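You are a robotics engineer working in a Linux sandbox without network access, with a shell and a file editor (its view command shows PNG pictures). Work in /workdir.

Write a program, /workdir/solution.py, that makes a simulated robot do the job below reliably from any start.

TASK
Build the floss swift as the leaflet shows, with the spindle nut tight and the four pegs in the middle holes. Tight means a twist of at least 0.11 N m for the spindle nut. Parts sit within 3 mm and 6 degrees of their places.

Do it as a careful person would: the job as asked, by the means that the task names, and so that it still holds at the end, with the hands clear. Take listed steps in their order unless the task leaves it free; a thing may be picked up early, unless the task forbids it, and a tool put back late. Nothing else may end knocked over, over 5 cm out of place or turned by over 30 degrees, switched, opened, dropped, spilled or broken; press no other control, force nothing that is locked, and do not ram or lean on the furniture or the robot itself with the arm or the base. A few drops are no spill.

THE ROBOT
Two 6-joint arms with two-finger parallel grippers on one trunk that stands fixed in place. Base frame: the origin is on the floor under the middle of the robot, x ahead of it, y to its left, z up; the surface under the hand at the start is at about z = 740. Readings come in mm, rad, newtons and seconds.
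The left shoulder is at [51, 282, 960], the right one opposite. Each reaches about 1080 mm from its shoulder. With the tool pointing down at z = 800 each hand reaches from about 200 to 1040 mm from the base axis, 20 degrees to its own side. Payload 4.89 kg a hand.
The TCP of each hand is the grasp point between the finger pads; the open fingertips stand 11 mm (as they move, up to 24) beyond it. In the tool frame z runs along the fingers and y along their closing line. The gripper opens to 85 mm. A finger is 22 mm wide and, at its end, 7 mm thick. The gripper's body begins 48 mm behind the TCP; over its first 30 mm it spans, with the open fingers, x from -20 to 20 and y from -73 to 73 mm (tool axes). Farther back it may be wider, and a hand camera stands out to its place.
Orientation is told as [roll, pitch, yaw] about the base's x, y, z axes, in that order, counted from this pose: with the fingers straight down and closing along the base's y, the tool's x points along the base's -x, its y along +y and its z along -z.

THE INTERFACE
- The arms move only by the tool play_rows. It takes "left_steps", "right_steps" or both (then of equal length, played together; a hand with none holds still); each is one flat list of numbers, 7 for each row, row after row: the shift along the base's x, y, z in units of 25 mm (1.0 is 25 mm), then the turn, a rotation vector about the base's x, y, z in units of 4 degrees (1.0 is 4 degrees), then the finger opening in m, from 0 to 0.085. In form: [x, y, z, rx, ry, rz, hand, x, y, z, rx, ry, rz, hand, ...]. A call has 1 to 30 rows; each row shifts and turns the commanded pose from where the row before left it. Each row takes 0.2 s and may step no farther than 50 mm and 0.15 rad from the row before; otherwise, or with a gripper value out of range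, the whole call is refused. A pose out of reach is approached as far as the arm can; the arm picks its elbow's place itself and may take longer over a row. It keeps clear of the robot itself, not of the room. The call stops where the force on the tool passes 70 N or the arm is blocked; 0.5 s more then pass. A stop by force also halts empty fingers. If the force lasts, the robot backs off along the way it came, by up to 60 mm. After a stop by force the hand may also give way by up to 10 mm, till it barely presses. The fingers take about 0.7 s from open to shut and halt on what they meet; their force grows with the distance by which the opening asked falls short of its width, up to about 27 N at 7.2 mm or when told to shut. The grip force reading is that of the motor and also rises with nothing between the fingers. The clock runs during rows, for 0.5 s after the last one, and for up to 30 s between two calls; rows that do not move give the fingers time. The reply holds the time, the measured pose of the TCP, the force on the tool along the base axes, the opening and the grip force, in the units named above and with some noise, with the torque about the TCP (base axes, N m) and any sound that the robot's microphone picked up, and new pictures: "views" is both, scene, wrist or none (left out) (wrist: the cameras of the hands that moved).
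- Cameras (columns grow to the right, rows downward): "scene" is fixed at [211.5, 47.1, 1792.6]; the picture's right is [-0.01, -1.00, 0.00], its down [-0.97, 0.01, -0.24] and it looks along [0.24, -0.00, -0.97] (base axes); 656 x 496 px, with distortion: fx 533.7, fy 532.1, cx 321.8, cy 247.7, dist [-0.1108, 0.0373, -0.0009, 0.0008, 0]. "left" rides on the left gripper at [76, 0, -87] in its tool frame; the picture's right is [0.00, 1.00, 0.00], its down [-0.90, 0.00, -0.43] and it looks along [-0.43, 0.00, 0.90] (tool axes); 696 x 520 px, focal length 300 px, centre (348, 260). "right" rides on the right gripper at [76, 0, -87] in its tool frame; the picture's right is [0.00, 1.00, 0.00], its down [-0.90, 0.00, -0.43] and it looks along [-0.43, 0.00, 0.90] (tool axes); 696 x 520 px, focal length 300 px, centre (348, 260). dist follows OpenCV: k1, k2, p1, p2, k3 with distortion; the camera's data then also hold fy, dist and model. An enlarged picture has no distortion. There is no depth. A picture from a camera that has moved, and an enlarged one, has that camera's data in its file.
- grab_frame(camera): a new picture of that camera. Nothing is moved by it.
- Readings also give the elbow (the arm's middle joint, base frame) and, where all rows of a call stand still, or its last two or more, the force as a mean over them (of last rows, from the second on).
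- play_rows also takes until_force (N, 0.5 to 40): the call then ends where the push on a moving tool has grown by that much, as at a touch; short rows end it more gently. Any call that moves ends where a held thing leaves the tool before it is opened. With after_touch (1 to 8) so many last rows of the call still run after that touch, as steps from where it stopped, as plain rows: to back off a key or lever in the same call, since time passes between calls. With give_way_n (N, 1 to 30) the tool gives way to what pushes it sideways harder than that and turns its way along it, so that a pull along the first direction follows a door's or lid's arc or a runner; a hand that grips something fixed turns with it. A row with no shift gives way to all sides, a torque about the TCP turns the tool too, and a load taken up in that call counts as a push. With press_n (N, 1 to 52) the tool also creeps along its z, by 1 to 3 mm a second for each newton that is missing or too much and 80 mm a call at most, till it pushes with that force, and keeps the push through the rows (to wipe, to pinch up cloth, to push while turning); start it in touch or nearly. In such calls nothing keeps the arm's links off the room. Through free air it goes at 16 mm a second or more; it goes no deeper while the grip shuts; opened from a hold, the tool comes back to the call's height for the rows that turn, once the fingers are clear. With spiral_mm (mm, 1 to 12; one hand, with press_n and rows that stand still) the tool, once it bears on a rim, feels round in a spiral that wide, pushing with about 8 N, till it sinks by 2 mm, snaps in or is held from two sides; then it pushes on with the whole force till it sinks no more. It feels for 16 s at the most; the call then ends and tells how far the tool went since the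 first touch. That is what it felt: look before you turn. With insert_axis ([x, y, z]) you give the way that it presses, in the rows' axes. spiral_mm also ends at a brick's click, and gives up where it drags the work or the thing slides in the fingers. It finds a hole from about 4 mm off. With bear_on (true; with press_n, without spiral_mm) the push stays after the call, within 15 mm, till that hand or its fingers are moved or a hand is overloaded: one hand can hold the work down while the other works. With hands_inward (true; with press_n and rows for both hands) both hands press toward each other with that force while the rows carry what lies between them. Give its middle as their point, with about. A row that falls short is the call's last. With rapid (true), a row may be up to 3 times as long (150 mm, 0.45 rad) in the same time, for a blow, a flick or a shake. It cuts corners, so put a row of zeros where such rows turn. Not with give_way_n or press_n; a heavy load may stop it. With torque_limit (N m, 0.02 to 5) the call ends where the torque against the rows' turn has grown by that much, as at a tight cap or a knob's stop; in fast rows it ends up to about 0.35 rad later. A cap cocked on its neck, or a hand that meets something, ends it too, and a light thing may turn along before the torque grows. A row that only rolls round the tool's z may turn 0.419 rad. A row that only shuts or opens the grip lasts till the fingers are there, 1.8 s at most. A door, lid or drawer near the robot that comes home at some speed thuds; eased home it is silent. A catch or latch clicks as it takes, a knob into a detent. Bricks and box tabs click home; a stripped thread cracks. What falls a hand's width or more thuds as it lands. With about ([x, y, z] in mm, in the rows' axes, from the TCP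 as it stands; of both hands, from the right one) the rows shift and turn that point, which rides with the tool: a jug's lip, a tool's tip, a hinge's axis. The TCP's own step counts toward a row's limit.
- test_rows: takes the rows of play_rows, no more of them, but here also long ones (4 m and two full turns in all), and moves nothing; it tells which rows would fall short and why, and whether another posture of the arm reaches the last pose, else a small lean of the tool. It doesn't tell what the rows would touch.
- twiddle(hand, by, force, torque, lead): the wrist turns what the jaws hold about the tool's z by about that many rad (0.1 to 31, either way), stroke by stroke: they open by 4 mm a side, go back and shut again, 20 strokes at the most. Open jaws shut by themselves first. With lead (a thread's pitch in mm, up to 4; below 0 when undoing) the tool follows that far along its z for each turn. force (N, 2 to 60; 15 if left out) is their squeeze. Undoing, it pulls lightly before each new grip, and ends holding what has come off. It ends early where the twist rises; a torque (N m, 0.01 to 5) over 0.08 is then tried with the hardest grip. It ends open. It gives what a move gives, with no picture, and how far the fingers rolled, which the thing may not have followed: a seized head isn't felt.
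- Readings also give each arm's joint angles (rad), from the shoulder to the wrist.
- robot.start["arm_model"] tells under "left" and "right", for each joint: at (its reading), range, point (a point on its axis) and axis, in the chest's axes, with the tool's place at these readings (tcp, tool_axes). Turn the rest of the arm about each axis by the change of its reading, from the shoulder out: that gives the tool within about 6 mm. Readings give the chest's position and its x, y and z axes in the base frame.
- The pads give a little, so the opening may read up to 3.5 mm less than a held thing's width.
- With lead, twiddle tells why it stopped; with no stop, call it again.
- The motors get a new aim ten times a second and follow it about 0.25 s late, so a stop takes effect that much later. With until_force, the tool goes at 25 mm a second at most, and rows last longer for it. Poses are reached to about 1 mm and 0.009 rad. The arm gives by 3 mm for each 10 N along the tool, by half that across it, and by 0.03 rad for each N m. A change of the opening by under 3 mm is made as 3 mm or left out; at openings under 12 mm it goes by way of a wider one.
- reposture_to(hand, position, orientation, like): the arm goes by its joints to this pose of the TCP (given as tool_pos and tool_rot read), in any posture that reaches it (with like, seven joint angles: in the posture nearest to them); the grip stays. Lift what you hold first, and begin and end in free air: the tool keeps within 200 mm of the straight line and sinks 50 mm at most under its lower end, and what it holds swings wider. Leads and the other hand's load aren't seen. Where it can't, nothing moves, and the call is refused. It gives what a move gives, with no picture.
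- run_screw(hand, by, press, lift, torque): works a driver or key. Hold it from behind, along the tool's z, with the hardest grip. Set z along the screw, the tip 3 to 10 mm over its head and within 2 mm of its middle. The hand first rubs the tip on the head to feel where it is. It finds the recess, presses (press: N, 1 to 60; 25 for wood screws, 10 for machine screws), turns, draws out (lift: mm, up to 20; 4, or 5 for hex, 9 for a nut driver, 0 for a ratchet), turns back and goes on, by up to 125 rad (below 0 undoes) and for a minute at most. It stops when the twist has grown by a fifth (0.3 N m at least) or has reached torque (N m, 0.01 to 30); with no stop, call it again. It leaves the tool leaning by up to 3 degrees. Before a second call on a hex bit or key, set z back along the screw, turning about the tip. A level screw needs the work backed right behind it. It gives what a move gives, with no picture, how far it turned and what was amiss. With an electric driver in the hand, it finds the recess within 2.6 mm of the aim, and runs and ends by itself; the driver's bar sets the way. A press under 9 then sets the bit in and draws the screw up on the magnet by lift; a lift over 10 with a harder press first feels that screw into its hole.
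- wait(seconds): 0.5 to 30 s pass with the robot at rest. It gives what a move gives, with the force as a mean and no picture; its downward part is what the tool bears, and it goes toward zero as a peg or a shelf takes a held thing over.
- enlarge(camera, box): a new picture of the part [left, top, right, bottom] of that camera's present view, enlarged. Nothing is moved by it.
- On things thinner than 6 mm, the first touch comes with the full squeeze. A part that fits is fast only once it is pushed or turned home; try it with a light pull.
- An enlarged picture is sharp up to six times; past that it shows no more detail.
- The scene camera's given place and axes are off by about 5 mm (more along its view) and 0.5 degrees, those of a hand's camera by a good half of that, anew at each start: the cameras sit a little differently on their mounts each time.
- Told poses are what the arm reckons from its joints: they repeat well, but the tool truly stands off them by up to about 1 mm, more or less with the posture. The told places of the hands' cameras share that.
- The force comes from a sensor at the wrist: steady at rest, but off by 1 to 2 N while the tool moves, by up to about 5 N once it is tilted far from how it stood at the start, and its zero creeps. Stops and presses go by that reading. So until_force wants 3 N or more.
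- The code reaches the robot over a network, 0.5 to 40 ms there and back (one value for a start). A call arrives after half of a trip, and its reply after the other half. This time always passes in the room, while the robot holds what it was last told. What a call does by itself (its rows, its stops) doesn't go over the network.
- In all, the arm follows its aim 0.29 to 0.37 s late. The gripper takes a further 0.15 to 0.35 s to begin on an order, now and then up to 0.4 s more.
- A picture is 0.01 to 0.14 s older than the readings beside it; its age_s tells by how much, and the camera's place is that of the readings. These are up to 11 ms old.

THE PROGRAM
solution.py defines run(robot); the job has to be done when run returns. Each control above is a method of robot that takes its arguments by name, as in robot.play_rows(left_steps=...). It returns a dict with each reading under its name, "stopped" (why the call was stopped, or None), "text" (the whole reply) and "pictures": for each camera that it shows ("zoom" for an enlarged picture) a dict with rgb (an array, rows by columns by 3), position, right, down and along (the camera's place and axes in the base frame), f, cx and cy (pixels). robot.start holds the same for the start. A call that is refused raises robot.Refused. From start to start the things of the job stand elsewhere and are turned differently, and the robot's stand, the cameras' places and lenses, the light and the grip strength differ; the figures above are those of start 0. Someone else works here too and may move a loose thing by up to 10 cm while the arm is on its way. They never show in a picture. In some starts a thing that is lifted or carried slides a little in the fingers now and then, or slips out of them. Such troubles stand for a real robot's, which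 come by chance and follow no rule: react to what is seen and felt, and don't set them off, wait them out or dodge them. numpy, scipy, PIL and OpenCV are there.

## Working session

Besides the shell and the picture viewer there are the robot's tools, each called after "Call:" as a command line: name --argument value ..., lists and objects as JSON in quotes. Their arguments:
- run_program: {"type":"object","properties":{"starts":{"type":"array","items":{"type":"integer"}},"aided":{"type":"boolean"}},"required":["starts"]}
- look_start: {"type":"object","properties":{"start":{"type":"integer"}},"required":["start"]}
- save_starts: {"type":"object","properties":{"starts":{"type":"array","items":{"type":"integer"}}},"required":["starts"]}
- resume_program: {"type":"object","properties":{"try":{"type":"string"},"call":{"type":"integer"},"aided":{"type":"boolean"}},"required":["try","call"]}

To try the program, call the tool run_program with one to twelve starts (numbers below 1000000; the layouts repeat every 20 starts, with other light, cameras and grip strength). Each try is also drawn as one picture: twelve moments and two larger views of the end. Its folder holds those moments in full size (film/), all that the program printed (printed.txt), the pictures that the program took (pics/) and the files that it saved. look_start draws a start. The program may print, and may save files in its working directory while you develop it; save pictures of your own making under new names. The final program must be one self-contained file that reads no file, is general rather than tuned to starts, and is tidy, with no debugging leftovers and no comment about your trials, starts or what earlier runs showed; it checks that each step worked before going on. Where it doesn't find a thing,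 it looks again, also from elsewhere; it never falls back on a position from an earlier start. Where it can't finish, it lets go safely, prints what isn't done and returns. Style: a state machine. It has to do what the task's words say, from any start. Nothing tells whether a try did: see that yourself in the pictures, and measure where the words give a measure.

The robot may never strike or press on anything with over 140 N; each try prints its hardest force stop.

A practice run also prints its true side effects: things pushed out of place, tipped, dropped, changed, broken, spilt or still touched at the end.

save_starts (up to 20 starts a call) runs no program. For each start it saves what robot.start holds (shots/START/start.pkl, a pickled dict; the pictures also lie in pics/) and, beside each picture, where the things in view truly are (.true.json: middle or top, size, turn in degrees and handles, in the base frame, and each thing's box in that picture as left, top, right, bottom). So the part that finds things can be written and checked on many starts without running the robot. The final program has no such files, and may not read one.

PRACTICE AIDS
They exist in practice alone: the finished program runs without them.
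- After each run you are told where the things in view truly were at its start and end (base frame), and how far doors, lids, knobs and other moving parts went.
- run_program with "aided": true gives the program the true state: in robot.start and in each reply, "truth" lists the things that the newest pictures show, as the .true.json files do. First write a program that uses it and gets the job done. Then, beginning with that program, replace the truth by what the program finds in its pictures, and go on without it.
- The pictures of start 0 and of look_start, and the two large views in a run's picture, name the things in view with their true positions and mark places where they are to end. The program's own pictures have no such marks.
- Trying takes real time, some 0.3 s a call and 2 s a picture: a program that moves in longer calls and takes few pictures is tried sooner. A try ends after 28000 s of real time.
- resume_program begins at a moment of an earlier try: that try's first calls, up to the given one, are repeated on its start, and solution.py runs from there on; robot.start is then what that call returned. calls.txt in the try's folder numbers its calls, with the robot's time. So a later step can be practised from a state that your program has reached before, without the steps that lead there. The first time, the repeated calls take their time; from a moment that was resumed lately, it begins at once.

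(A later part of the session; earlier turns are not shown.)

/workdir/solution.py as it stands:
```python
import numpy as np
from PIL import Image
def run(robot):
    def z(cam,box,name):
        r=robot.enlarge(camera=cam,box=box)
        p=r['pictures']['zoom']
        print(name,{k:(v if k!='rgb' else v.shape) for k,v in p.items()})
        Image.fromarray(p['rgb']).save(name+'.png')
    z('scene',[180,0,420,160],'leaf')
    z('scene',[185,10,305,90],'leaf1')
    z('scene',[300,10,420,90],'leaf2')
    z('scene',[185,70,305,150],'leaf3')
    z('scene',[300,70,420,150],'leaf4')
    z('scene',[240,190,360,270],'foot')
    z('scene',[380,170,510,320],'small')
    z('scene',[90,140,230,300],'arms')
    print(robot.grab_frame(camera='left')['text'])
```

View /workdir/pics/leaf.png

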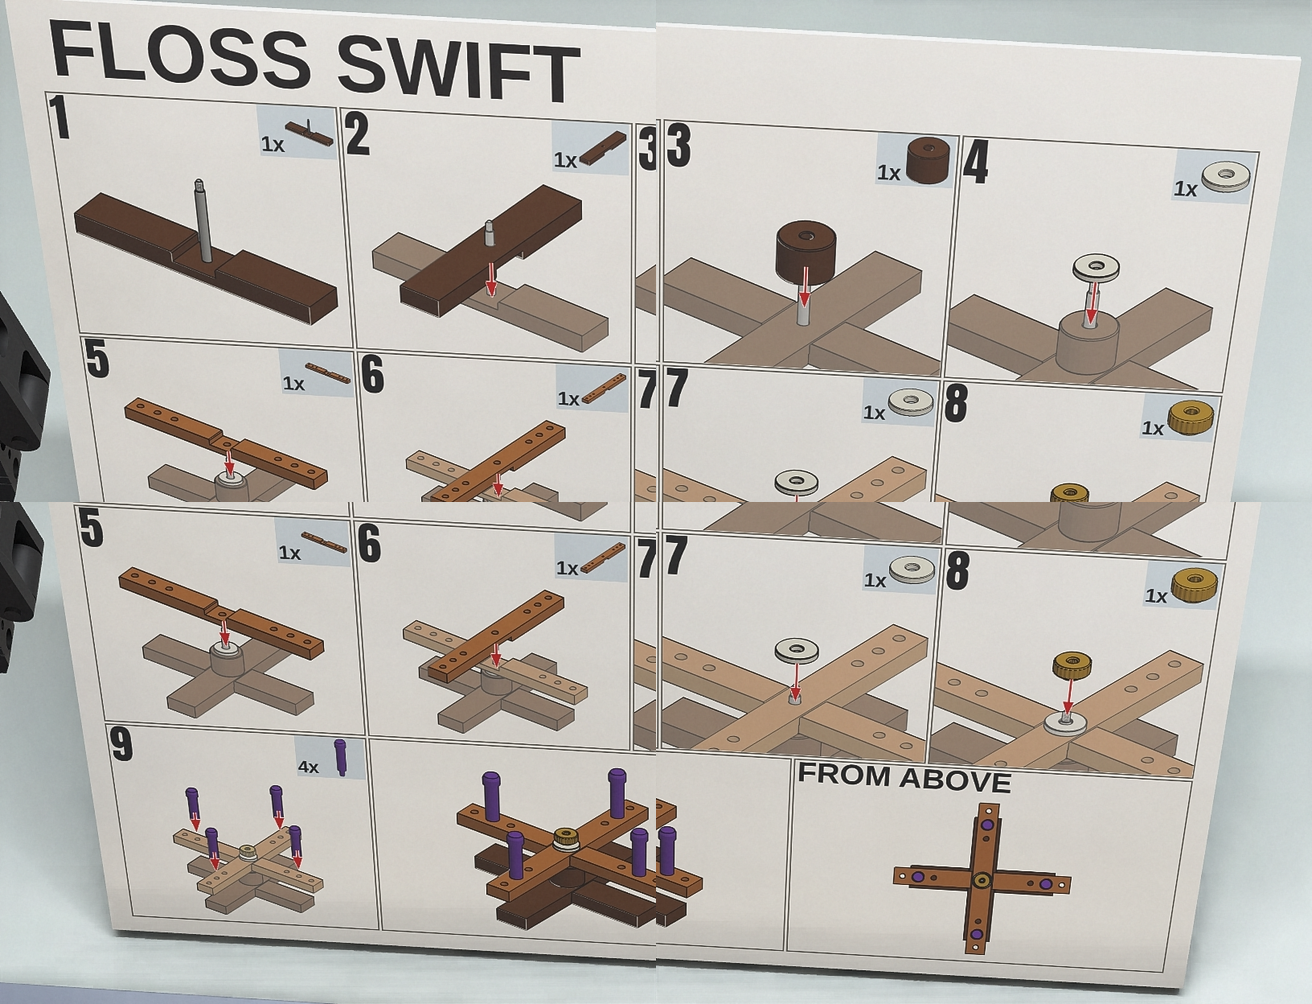

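View /workdir/pics/parts.png

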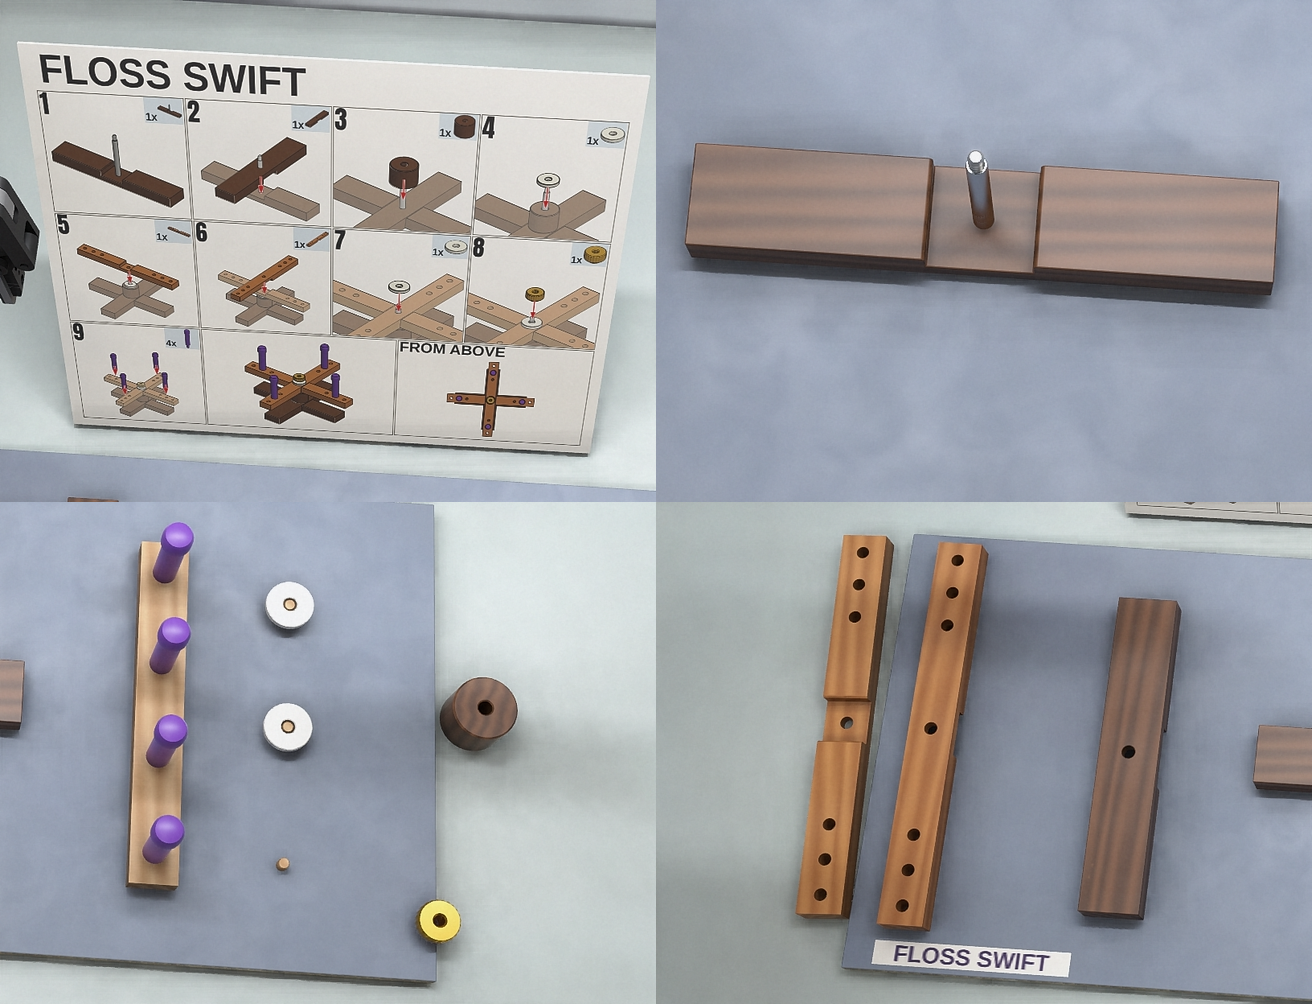

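```bash
mkdir -p /workdir/dev && cd /workdir/dev && cat > base0.py <<'E'
import numpy as np, pickle, time
from scipy.spatial.transform import Rotation as Rot
R0=np.diag([-1.,1,-1])
def Rz(a): return Rot.from_euler('z',a).as_matrix()
def Ry(a): return Rot.from_euler('y',a).as_matrix()
def Rx(a): return Rot.from_euler('x',a).as_matrix()
def down(yaw=0): return Rz(yaw)@R0
class B:
    def __init__(s,robot):
        s.r=robot; s.last=dict(robot.start); s.n=0
        s.grip={h:(0.085 if s.last[h+'_grip_force']<1 else 0.0) for h in('left','right')}
        s.truth=robot.start.get('truth')
    def call(s,name,tag='',**k):
        r=getattr(s.r,name)(**k); s.n+=1
        s.last.update({a:b for a,b in r.items()})
        if r.get('pictures'):
            pickle.dump(dict(tag=tag,reply=r,state={a:b for a,b in s.last.items() if a not in('pictures','truth')}),open(f'c{s.n:03d}_{tag}.pkl','wb'))
        return r
    def pos(s,h): return np.array(s.last[h+'_tool_pos'],float)
    def rot(s,h): return Rot.from_euler('xyz',s.last[h+'_tool_rot']).as_matrix()@R0
    def show(s,h,t=''):
        L=s.last
        print(s.n,t,'t',L['time_s'],L[h+'_tool_pos'],L[h+'_tool_rot'],'F',L[h+'_wrist_force'],'T',L[h+'_wrist_torque'],'o',L[h+'_opening'],L[h+'_grip_force'],'stop',L['stopped'],[l for l in L['text'].split('\n') if not l.startswith(('left_','right_','chest','time_s'))])
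    def move(s,h,p=None,R=None,grip=None,step=40,hold=0,d=None,**k):
        if grip is not None: s.grip[h]=grip/1000
        dp=np.zeros(3) if p is None else np.array(p,float)-s.pos(h)
        if d is not None: dp=np.array(d,float)
        w=np.zeros(3) if R is None else Rot.from_matrix(R@s.rot(h).T).as_rotvec()
        n=max(1,int(np.ceil(np.linalg.norm(dp)/step)),int(np.ceil(np.linalg.norm(w)/0.14)))
        n=min(n,30-hold)
        rows=list(np.r_[dp/25/n,np.degrees(w)/4/n,s.grip[h]])*n+[0,0,0,0,0,0,s.grip[h]]*hold
        r=s.call('play_rows',**{h+'_steps':[float(x) for x in rows]},**k)
        s.show(h,'move'); return r
    def pic(s,h,tag=''):
        return s.call('grab_frame',tag=tag,camera=h)['pictures'][h]
    def zoom(s,h,P,w=116,tag=''):
        R=s.rot(h); c=s.pos(h)+R@[76,0,-87]
        A=np.array([[0,1,0],[-.9024,0,-.4309],[-.4309,0,.9024]])@R.T
        q=A@(np.array(P)-c); u,v=348+299.6*q[:2]/q[2]-[0,88]
        hh=w*520/696
        u=np.clip(u,w/2,696-w/2); v=np.clip(v,hh/2,520-hh/2)
        return s.call('enlarge',tag=tag,camera=h,box=[float(u-w/2),float(v-hh/2),float(u+w/2),float(v+hh/2)])['pictures']['zoom']
    def things(s,name):
        T=s.truth
        if isinstance(T,dict): T=T.get('things',T)
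        return [t for t in T if t['name']==name]
E
cat > e1.py <<'E'
def run(robot):
    b=B(robot)
    print(robot.start['truth'])
    S=np.array([500,100,833.])
    b.move('left',[520,330,930],down(0)); b.pic('left','bars')
    b.move('left',[530,295,810],down(0)); b.pic('left','cross'); b.zoom('left',[495,295,767],tag='crosshole')
    b.move('left',[540,365,810],down(0)); b.pic('left','arm'); b.zoom('left',[503,365,757],200,tag='armhole')
    b.move('left',[640,365,810],down(0)); b.zoom('left',[598,365,765],240,tag='armholes')
    b.move('left',[500,365,900],down(0)); 
    b.move('left',[560,100,900],down(0)); b.pic('left','sp'); b.zoom('left',S,tag='sptop'); b.zoom('left',[500,100,758],200,tag='notch')
    b.move('left',[500,100,880],down(0)); b.pic('left','sp'); b.zoom('left',S,tag='sptop')
    b.move('left',[440,100,850],down(0)); b.pic('left','sp'); b.zoom('left',S-[0,0,10],tag='spside')
    b.move('left',[500,300,1000],down(0))
    b.move('right',[470,-200,920],down(0)); b.pic('right','small')
    b.move('right',[490,-175,830],down(0),grip=45); b.pic('right','washer'); b.zoom('right',[490,-175,760],tag='washer')
    b.zoom('right',[538,-267,770],140,tag='hub'); b.zoom('right',[525,-95,800],240,tag='peg'); b.zoom('right',[391,-141,760],tag='nut')
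    b.move('right',[490,-175,900],down(0))
    for g in (85,60,40,30,16,0):
        b.move('right',grip=g,hold=4); b.zoom('right',b.pos('right')-[0,0,10],330,tag=f'fing{g}')
    print(b.last['truth'])
E
cat base0.py e1.py > ../solution.py
```

```text
(no output)
```

Call:
run_program --starts '[0]' --aided true

```text
start 0: the program ran to its end; ended at 32 s after 43 calls; force stops 0; side effects: none; picture: runs/003_start0/film.png
truly, at the start (base frame, mm): cross foot middle [495.0, 295.0, 758.0], turned 0.0 degrees; wooden hub middle [538.0, -267.0, 764.0], turned -32.0 degrees; nylon washer middle [490.0, -175.0, 760.0], turned -90.0 degrees; nylon washer middle [570.0, -175.0, 760.0], turned -90.0 degrees; swift arm middle [503.0, 365.0, 757.0], turned 0.0 degrees; swift arm middle [503.0, 430.0, 757.0], turned 0.0 degrees; swift peg middle [405.0, -95.0, 790.0], turned -90.0 degrees; swift peg middle [465.0, -95.0, 790.0], turned -90.0 degrees; swift peg middle [525.0, -95.0, 790.0], turned -90.0 degrees; swift peg middle [585.0, -95.0, 790.0], turned -90.0 degrees; spindle nut middle [391.0, -141.0, 756.0], turned -129.0 degrees; teal t-shirt middle [915.0, -456.0, 768.0], its own corners (two of the hem, then the upper outer ends) [[852.0, -438.0, 742.0], [881.0, -525.0, 742.0], [911.0, -552.0, 741.0], [871.0, -374.0, 741.0]], the middle of its top edge [1015.0, -477.0, 742.0], 20% lying open; spindle foot middle [500.0, 100.0, 791.0], turned -90.0 degrees; floss swift board middle [495.0, 100.0, 752.0], turned -90.0 degrees; swift leaflet middle [819.0, 166.0, 873.0], turned -85.0 degrees; folded teal t-shirt middle [540.0, -625.0, 771.0], turned -89.0 degrees
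truly, at the end (base frame, mm): cross foot middle [495.0, 295.0, 758.0], turned 0.0 degrees; wooden hub middle [538.0, -267.0, 764.0], turned -32.0 degrees; nylon washer middle [490.0, -175.0, 760.0], turned -90.0 degrees; nylon washer middle [570.0, -175.0, 760.0], turned -90.0 degrees; swift arm middle [503.0, 365.0, 757.0], turned 0.0 degrees; swift arm middle [503.0, 430.0, 757.0], turned 0.0 degrees; swift peg middle [405.0, -95.0, 790.0], turned -90.0 degrees; swift peg middle [465.0, -95.0, 790.0], turned -90.0 degrees; swift peg middle [525.0, -95.0, 790.0], turned -90.0 degrees; swift peg middle [585.0, -95.0, 790.0], turned -90.0 degrees; spindle nut middle [391.0, -141.0, 756.0], turned -129.0 degrees; floss swift board middle [495.0, 100.0, 752.0], turned -90.0 degrees; spindle foot middle [500.0, 100.0, 791.0], turned -90.0 degrees; swift leaflet middle [819.0, 166.0, 873.0], turned -85.0 degrees
, 0.0] F [-0.2, -0.6, -1.0] T [0.07, -0.03, -0.01] o 29.9 0.1 stop None ["right joints allow a turn about the tool's z of: [2.793, -3.142]"]
40 move t 29.8 [489.6, -175.2, 900.7] [0.002, 0.0, 0.0] F [0.1, -0.3, -1.0] T [0.02, 0.02, -0.03] o 15.8 0.1 stop None ["right joints allow a turn about the tool's z of: [2.793, -3.142]"]
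42 move t 31.9 [489.6, -175.2, 900.7] [0.002, 0.0, 0.0] F [0.1, -0.3, -0.9] T [0.03, 0.01, -0.02] o 0.0 20.6 stop None ["right joints allow a turn about the tool's z of: [2.793, -3.142]"]
[{'name': 'cross foot', 'centre': [495.0, 295.0, 758.0], 'size': [220.0, 40.0, 18.0], 'yaw': 0.0, 'tilt': 180, 'foot_top_z': [749.0, 767.0]}, {'name': 'wooden hub', 'centre': [538.0, -267.0, 764.0], 'size': [40.0, 40.0, 30.0], 'yaw': -32.0, 'tilt': 0, 'foot_top_z': [749.0, 779.0]}, {'name': 'nylon washer', 'centre': [490.0, -175.0, 760.0], 'size': [30.0, 30.0, 5.0], 'yaw': -90.0, 'tilt': 0, 'foot_top_z': [758.0, 763.0]}, {'name': 'nylon washer', 'centre': [570.0, -175.0, 760.0], 'size': [30.0, 30.0, 5.0], 'yaw': -90.0, 'tilt': 0, 'foot_top_z': [758.0, 763.0]}, {'name': 'swift arm', 'centre': [503.0, 365.0, 757.0], 'size': [270.0, 30.0, 16.0], 'yaw': 0.0, 'tilt': 0, 'foot_top_z': [749.0, 765.0]}, {'name': 'swift arm', 'centre': [503.0, 430.0, 757.0], 'size': [270.0, 30.0, 16.0], 'yaw': 0.0, 'tilt': 180, 'foot_top_z': [749.0, 765.0]}, {'name': 'swift peg', 'centre': [405.0, -95.0, 790.0], 'size': [19.0, 19.0, 79.0], 'yaw': -90.0, 'tilt': 0, 'foot_top_z': [751.0, 830.0]}, {'name': 'swift peg', 'centre': [465.0, -95.0, 790.0], 'size': [19.0, 19.0, 79.0], 'yaw': -90.0, 'tilt': 0, 'foot_top_z': [751.0, 830.0]}, {'name': 'swift peg', 'centre': [525.0, -95.0, 790.0], 'size': [19.0, 19.0, 79.0], 'yaw': -90.0, 'tilt': 0, 'foot_top_z': [751.0, 830.0]}, {'name': 'swift peg', 'centre': [585.0, -95.0, 790.0], 'size': [19.0, 19.0, 79.0], 'yaw': -90.0, 'tilt': 0, 'foot_top_z': [751.0, 830.0]}, {'name': 'spindle nut', 'centre': [391.0, -141.0, 756.0], 'size': [26.0, 26.0, 14.0], 'yaw': -129.0, 'tilt': 0, 'foot_top_z': [749.0, 763.0]}, {'name': 'floss swift board', 'centre': [495.0, 100.0, 752.0], 'size':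 [740.0, 310.0, 25.0], 'yaw': -90.0, 'tilt': 0, 'foot_top_z': [740.0, 765.0]}, {'name': 'spindle foot', 'centre': [500.0, 100.0, 791.0], 'size': [220.0, 40.0, 84.0], 'yaw': -90.0, 'tilt': 0, 'foot_top_z': [749.0, 833.0]}, {'name': 'swift leaflet', 'centre': [819.0, 166.0, 873.0], 'size': [420.0, 193.0, 265.0], 'yaw': -85.0, 'tilt': 0, 'foot_top_z': [740.0, 1005.0]}]
```

```bash
cd /workdir; ls runs runs/003*
```

```text
runs:
002_start11
003_start0

runs/003_start0:
c002_bars.pkl
c004_cross.pkl
c005_crosshole.pkl
c007_arm.pkl
c008_armhole.pkl
c010_armholes.pkl
c013_sp.pkl
c014_sptop.pkl
c015_notch.pkl
c017_sp.pkl
c018_sptop.pkl
c020_sp.pkl
c021_spside.pkl
c024_small.pkl
c026_washer.pkl
c027_washer.pkl
c028_hub.pkl
c029_peg.pkl
c030_nut.pkl
c033_fing85.pkl
c035_fing60.pkl
c037_fing40.pkl
c039_fing30.pkl
c041_fing16.pkl
c043_fing0.pkl
calls.txt
film
film.png
pics
printed.txt
solution.py
```

```bash
cd /workdir; cat > dev/mont.py <<'E'
import sys,glob,pickle
from PIL import Image,ImageDraw
def mont(files,out='/workdir/pics/m.png',cols=3,scale=1.0):
    ims=[]
    for f in files:
        if f.endswith('.pkl'):
            d=pickle.load(open(f,'rb'))
            for k,p in d['reply']['pictures'].items(): ims.append((f.split('/')[-1],Image.fromarray(p['rgb'])))
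        else: ims.append((f.split('/')[-1],Image.open(f).convert('RGB')))
    w,h=int(696*scale),int(520*scale)
    W=Image.new('RGB',(w*min(cols,len(ims)),h*((len(ims)+cols-1)//cols)))
    for i,(n,im) in enumerate(ims):
        im=im.copy(); im.thumbnail((w,h),Image.LANCZOS); ImageDraw.Draw(im).text((3,3),n,fill=(255,0,0)); W.paste(im,((i%cols)*w,(i//cols)*h))
    W.save(out)
if __name__=='__main__':
    mont(sys.argv[3:],cols=int(sys.argv[1]),scale=float(sys.argv[2]))
E
cd runs/003_start0; grep move printed.txt | cut -c1-130 | head -14; python3 ../../dev/mont.py 3 0.75 c00[2-8]*pkl c010*pkl c01[3458]*pkl c02[01]*pkl
```

```text
1 move t 1.7 [519.8, 330.7, 930.1] [-0.004, 0.002, 0.002] F [0.1, 0.4, 0.2] T [-0.07, 0.0, 0.01] o 85.3 0.1 stop None ["left joint
3 move t 3.2 [530.9, 294.4, 810.1] [0.0, 0.002, 0.002] F [0.2, 0.2, 0.3] T [-0.04, 0.03, 0.0] o 85.3 0.1 stop None ["left joints a
6 move t 4.3 [539.9, 365.4, 810.0] [0.001, -0.002, -0.005] F [0.2, -0.5, 0.7] T [0.07, 0.03, -0.01] o 85.3 0.1 stop None ["left jo
9 move t 5.7 [640.1, 364.8, 809.3] [0.004, 0.0, 0.002] F [-0.2, 0.4, 0.1] T [-0.06, -0.03, 0.0] o 85.3 0.0 stop None ["left joints
11 move t 7.4 [500.3, 364.7, 899.9] [0.003, -0.005, -0.003] F [0.1, -0.4, 0.2] T [0.07, 0.03, -0.01] o 85.3 0.0 stop None ["left j
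12 move t 9.7 [559.0, 99.7, 900.5] [-0.002, 0.004, 0.005] F [0.0, 0.5, 0.0] T [-0.08, 0.02, 0.01] o 85.3 0.0 stop None ["left join
16 move t 10.8 [500.6, 99.9, 879.6] [-0.004, 0.0, -0.003] F [0.3, -0.1, 0.1] T [0.02, 0.04, 0.0] o 85.3 0.0 stop None ["left joint
19 move t 11.9 [440.3, 100.4, 850.5] [0.005, -0.007, -0.002] F [0.0, -0.1, 0.2] T [0.02, 0.01, 0.0] o 85.3 0.0 stop None ["left jo
22 move t 14.2 [499.4, 300.3, 1000.0] [-0.007, 0.009, 0.005] F [-0.3, 0.2, 0.1] T [-0.03, -0.04, -0.01] o 85.3 0.1 stop None ["lef
23 move t 16.2 [469.3, -200.1, 919.3] [0.0, -0.002, 0.0] F [-0.2, 0.0, 0.7] T [0.01, -0.02, 0.01] o 85.3 0.1 stop None ["right joi
25 move t 17.5 [490.7, -174.5, 830.2] [-0.002, 0.0, 0.0] F [0.2, 0.7, -0.6] T [-0.11, 0.02, 0.0] o 45.4 0.0 stop None ["right join
31 move t 18.7 [489.6, -175.2, 900.5] [0.002, 0.0, 0.0] F [0.2, -0.3, -0.3] T [0.02, 0.03, -0.01] o 45.4 0.1 stop None ["right joi
32 move t 21.0 [489.6, -175.2, 900.7] [0.002, 0.0, 0.0] F [0.0, -0.5, -1.1] T [0.06, 0.0, -0.02] o 85.3 0.0 stop None ["right join
34 move t 23.3 [489.6, -175.2, 900.7] [0.002, 0.0, 0.0] F [0.2, -0.1, -0.8] T [0.0, 0.03, -0.01] o 60.5 0.1 stop None ["right join
```

View /workdir/pics/m.png

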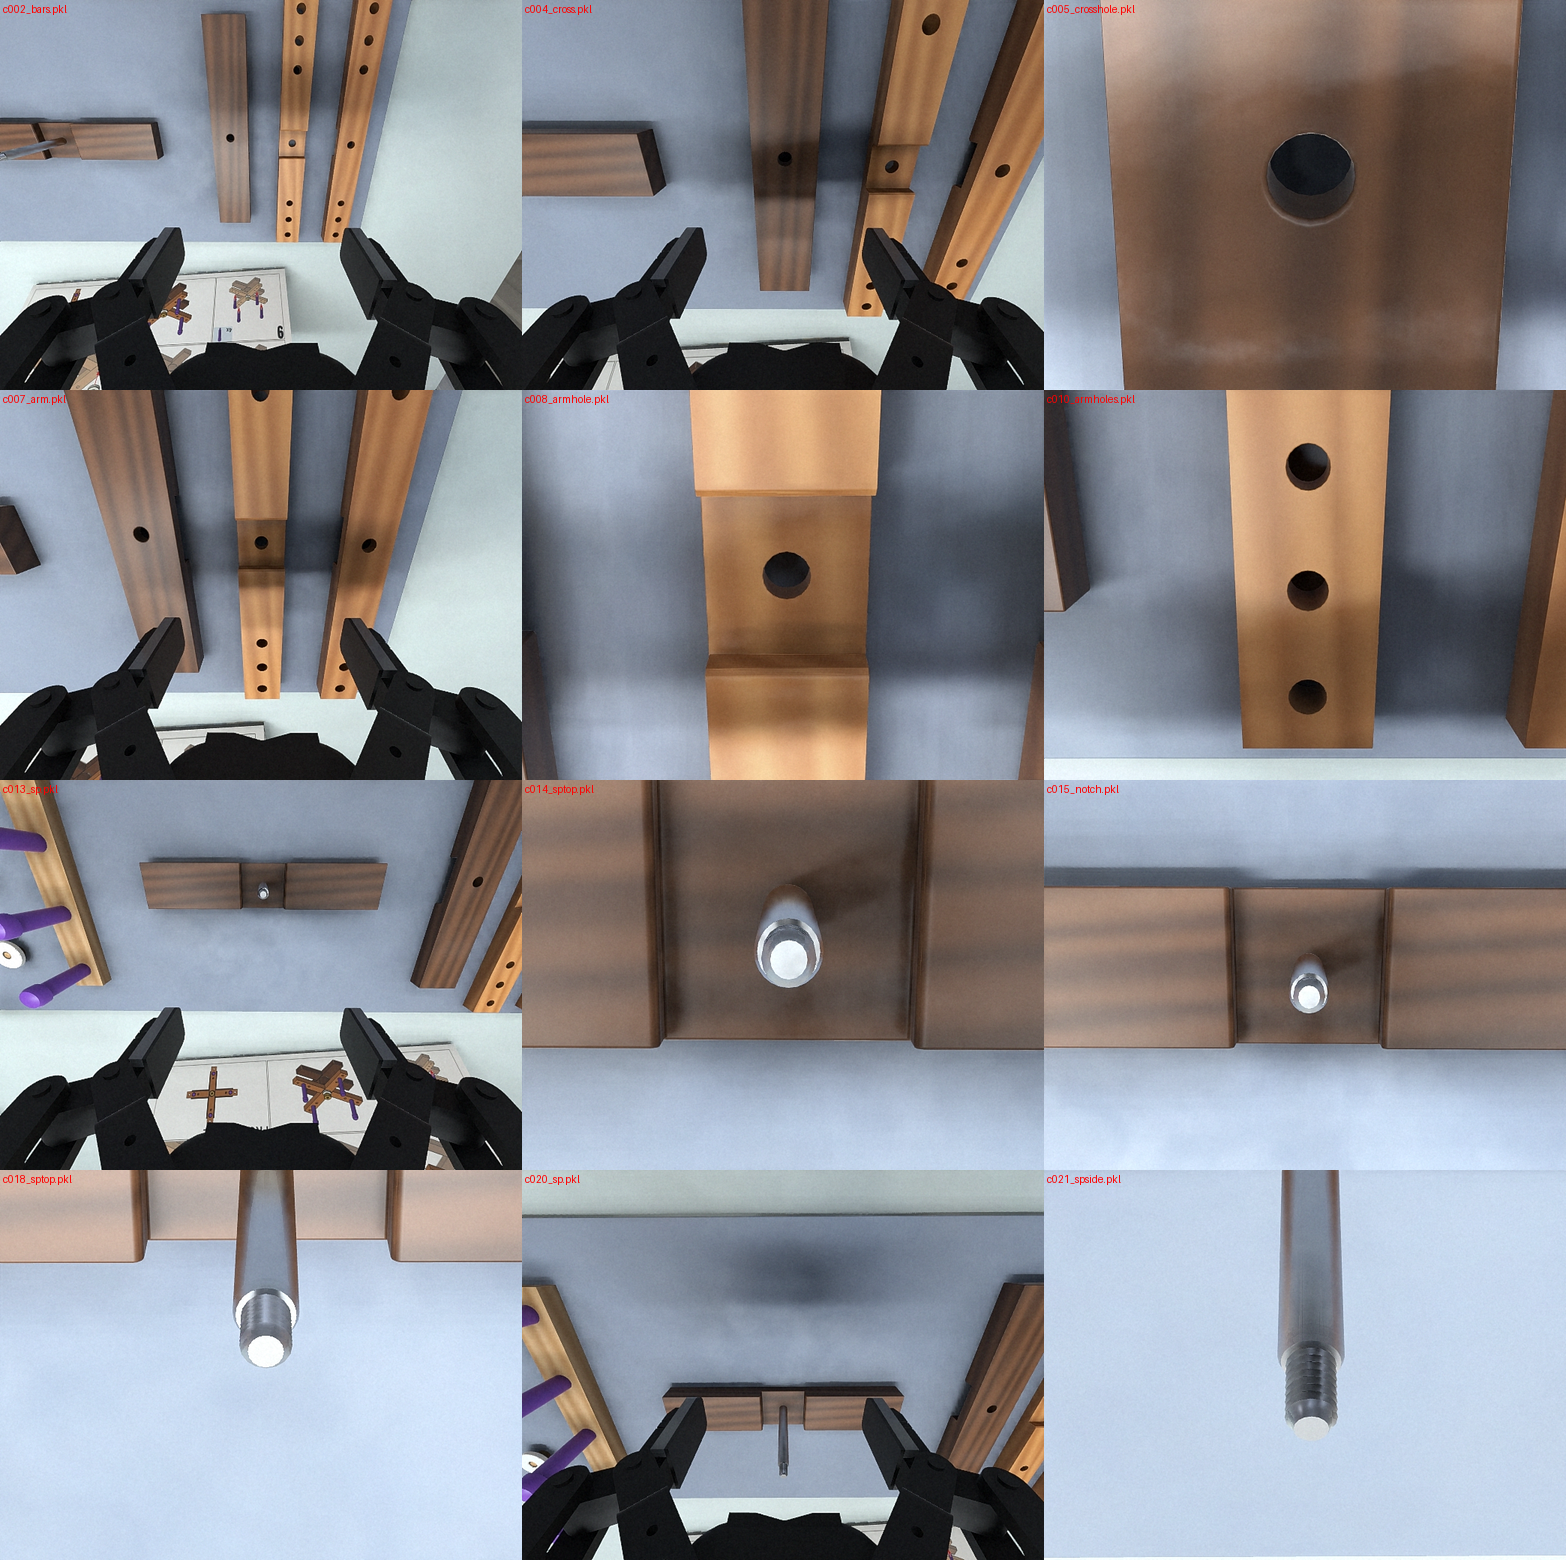

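```bash
cd /workdir/runs/003_start0; python3 ../../dev/mont.py 3 0.7 c02[4-9]*pkl c03[03]*pkl c039*pkl c043*pkl
```

```text
(no output)
```

View /workdir/pics/m.png

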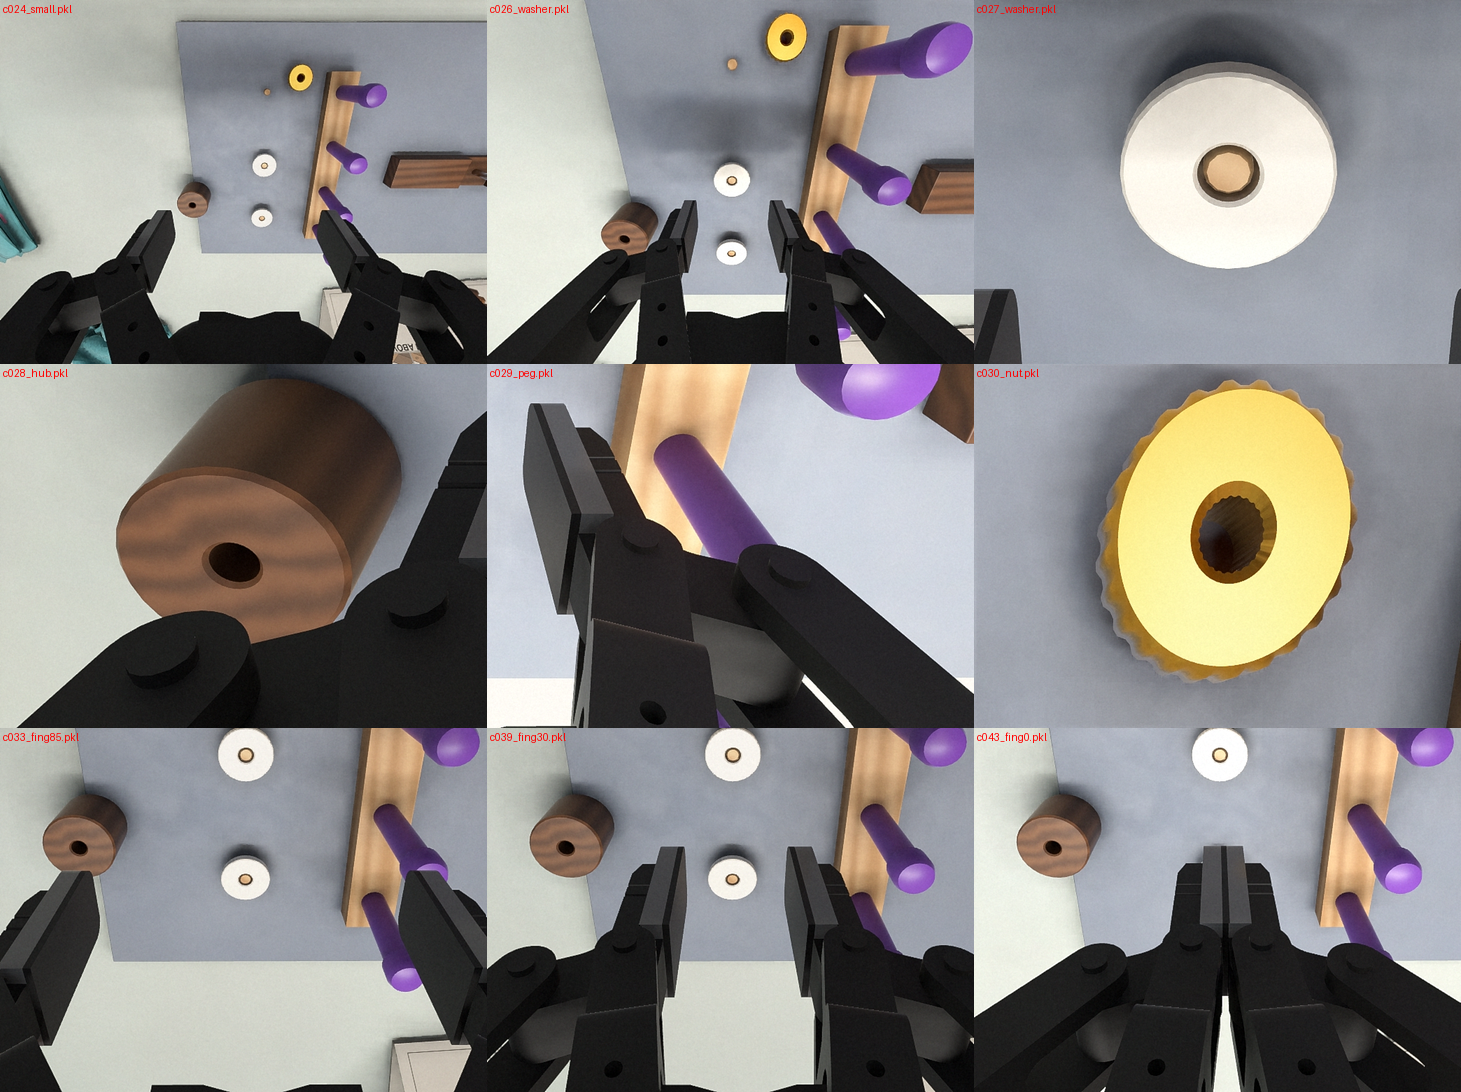

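```bash
cd /workdir/dev && python3 - <<'E'
s=open('base0.py').read()
s=s.replace("""        print(s.n,t,'t',L['time_s'],L[h+'_tool_pos'],L[h+'_tool_rot'],'F',L[h+'_wrist_force'],'T',L[h+'_wrist_torque'],'o',L[h+'_opening'],L[h+'_grip_force'],'stop',L['stopped'],[l for l in L['text'].split('\\n') if not l.startswith(('left_','right_','chest','time_s'))])""",
"""        log(s.n,t,'t',L['time_s'],L[h+'_tool_pos'],L[h+'_tool_rot'],'F',L[h+'_wrist_force'],'T',L[h+'_wrist_torque'],'o',L[h+'_opening'],L[h+'_grip_force'],L['stopped'] or '',*[l for l in L['text'].split('\\n') if not l.startswith(('left_','right_','chest','time_s')) and 'joints allow' not in l])""")
s=s.replace("class B:","def log(*a):\n    with open('log.txt','a') as f: print(*a,file=f)\nclass B:")
open('base0.py','w').write(s)
E
cat > e2.py <<'E'
def run(robot):
    b=B(robot); h='left'
    c=b.pos(h)
    for d in ([0,-100,-200],[50,0,0],[-50,0,0],[0,50,0],[0,-50,0],[0,0,30],[0,0,-30],[0,0,0],[0,0,0],[.3,0,0],[.3,0,0],[.3,0,0],[.3,0,0],[-.3,0,0],[-.3,0,0],[-.3,0,0],[-.3,0,0],[0,.3,0],[0,.3,0],[0,.3,0],[0,-.3,0],[0,-.3,0],[0,-.3,0],[0,0,.3],[0,0,.3],[0,0,-.3],[0,0,-.3]):
        c=c+d; b.move(h,d=d); log('   err',d,np.round(b.pos(h)-c,2))
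    for i in range(3):
        b.move(h,d=[0,60,0],hold=5);c=c+[0,60,0]; log('   err',np.round(b.pos(h)-c,2))
        b.call('wait',seconds=1); b.show(h)
        b.move(h,d=[0,-60,0],hold=5);c=c+[0,-60,0]; log('   err',np.round(b.pos(h)-c,2))
    log(b.last['text'])
    for g in (0,16,30,40,60,85):
        b.move(h,[420,180,790],down(0),grip=g,hold=3)
        b.move(h,d=[0,0,-40],step=5,until_force=4)
        b.move(h,d=[0,0,0],hold=2)
        b.move(h,d=[0,0,5],hold=2)
E
cat base0.py e2.py > ../solution.py
```

```text
(no output)
```

Call:
run_program --starts '[0]' --aided true

```text
start 0: the program ran to its end; ended at 78 s after 60 calls; force stops 0; side effects: none; picture: runs/004_start0/film.png
truly, at the start (base frame, mm): cross foot middle [495.0, 295.0, 758.0], turned 0.0 degrees; wooden hub middle [538.0, -267.0, 764.0], turned -32.0 degrees; nylon washer middle [490.0, -175.0, 760.0], turned -90.0 degrees; nylon washer middle [570.0, -175.0, 760.0], turned -90.0 degrees; swift arm middle [503.0, 365.0, 757.0], turned 0.0 degrees; swift arm middle [503.0, 430.0, 757.0], turned 0.0 degrees; swift peg middle [405.0, -95.0, 790.0], turned -90.0 degrees; swift peg middle [465.0, -95.0, 790.0], turned -90.0 degrees; swift peg middle [525.0, -95.0, 790.0], turned -90.0 degrees; swift peg middle [585.0, -95.0, 790.0], turned -90.0 degrees; spindle nut middle [391.0, -141.0, 756.0], turned -129.0 degrees; teal t-shirt middle [915.0, -456.0, 768.0], its own corners (two of the hem, then the upper outer ends) [[852.0, -438.0, 742.0], [881.0, -525.0, 742.0], [911.0, -552.0, 741.0], [871.0, -374.0, 741.0]], the middle of its top edge [1015.0, -477.0, 742.0], 20% lying open; spindle foot middle [500.0, 100.0, 791.0], turned -90.0 degrees; floss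 swift board middle [495.0, 100.0, 752.0], turned -90.0 degrees; swift leaflet middle [819.0, 166.0, 873.0], turned -85.0 degrees; folded teal t-shirt middle [540.0, -625.0, 771.0], turned -89.0 degrees
truly, at the end (base frame, mm): cross foot middle [495.0, 295.0, 758.0], turned 0.0 degrees; wooden hub middle [538.0, -267.0, 764.0], turned -32.0 degrees; nylon washer middle [490.0, -175.0, 760.0], turned -90.0 degrees; nylon washer middle [570.0, -175.0, 760.0], turned -90.0 degrees; swift arm middle [503.0, 365.0, 757.0], turned 0.0 degrees; swift arm middle [503.0, 430.0, 757.0], turned 0.0 degrees; swift peg middle [405.0, -95.0, 790.0], turned -90.0 degrees; swift peg middle [465.0, -95.0, 790.0], turned -90.0 degrees; swift peg middle [525.0, -95.0, 790.0], turned -90.0 degrees; swift peg middle [585.0, -95.0, 790.0], turned -90.0 degrees; spindle nut middle [391.0, -141.0, 756.0], turned -129.0 degrees; spindle foot middle [500.0, 100.0, 791.0], turned -90.0 degrees; floss swift board middle [495.0, 100.0, 752.0], turned -90.0 degrees; teal t-shirt middle [915.0, -456.0, 768.0], its own corners (two of the hem, then the upper outer ends) [[852.0, -438.0, 742.0], [881.0, -525.0, 742.0], [911.0, -552.0, 741.0], [871.0, -374.0, 741.0]], the middle of its top edge [1015.0, -477.0, 742.0], 20% lying open; swift leaflet middle [819.0, 166.0, 873.0], turned -85.0 degrees; folded teal t-shirt middle [540.0, -625.0, 771.0], turned -89.0 degrees
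```

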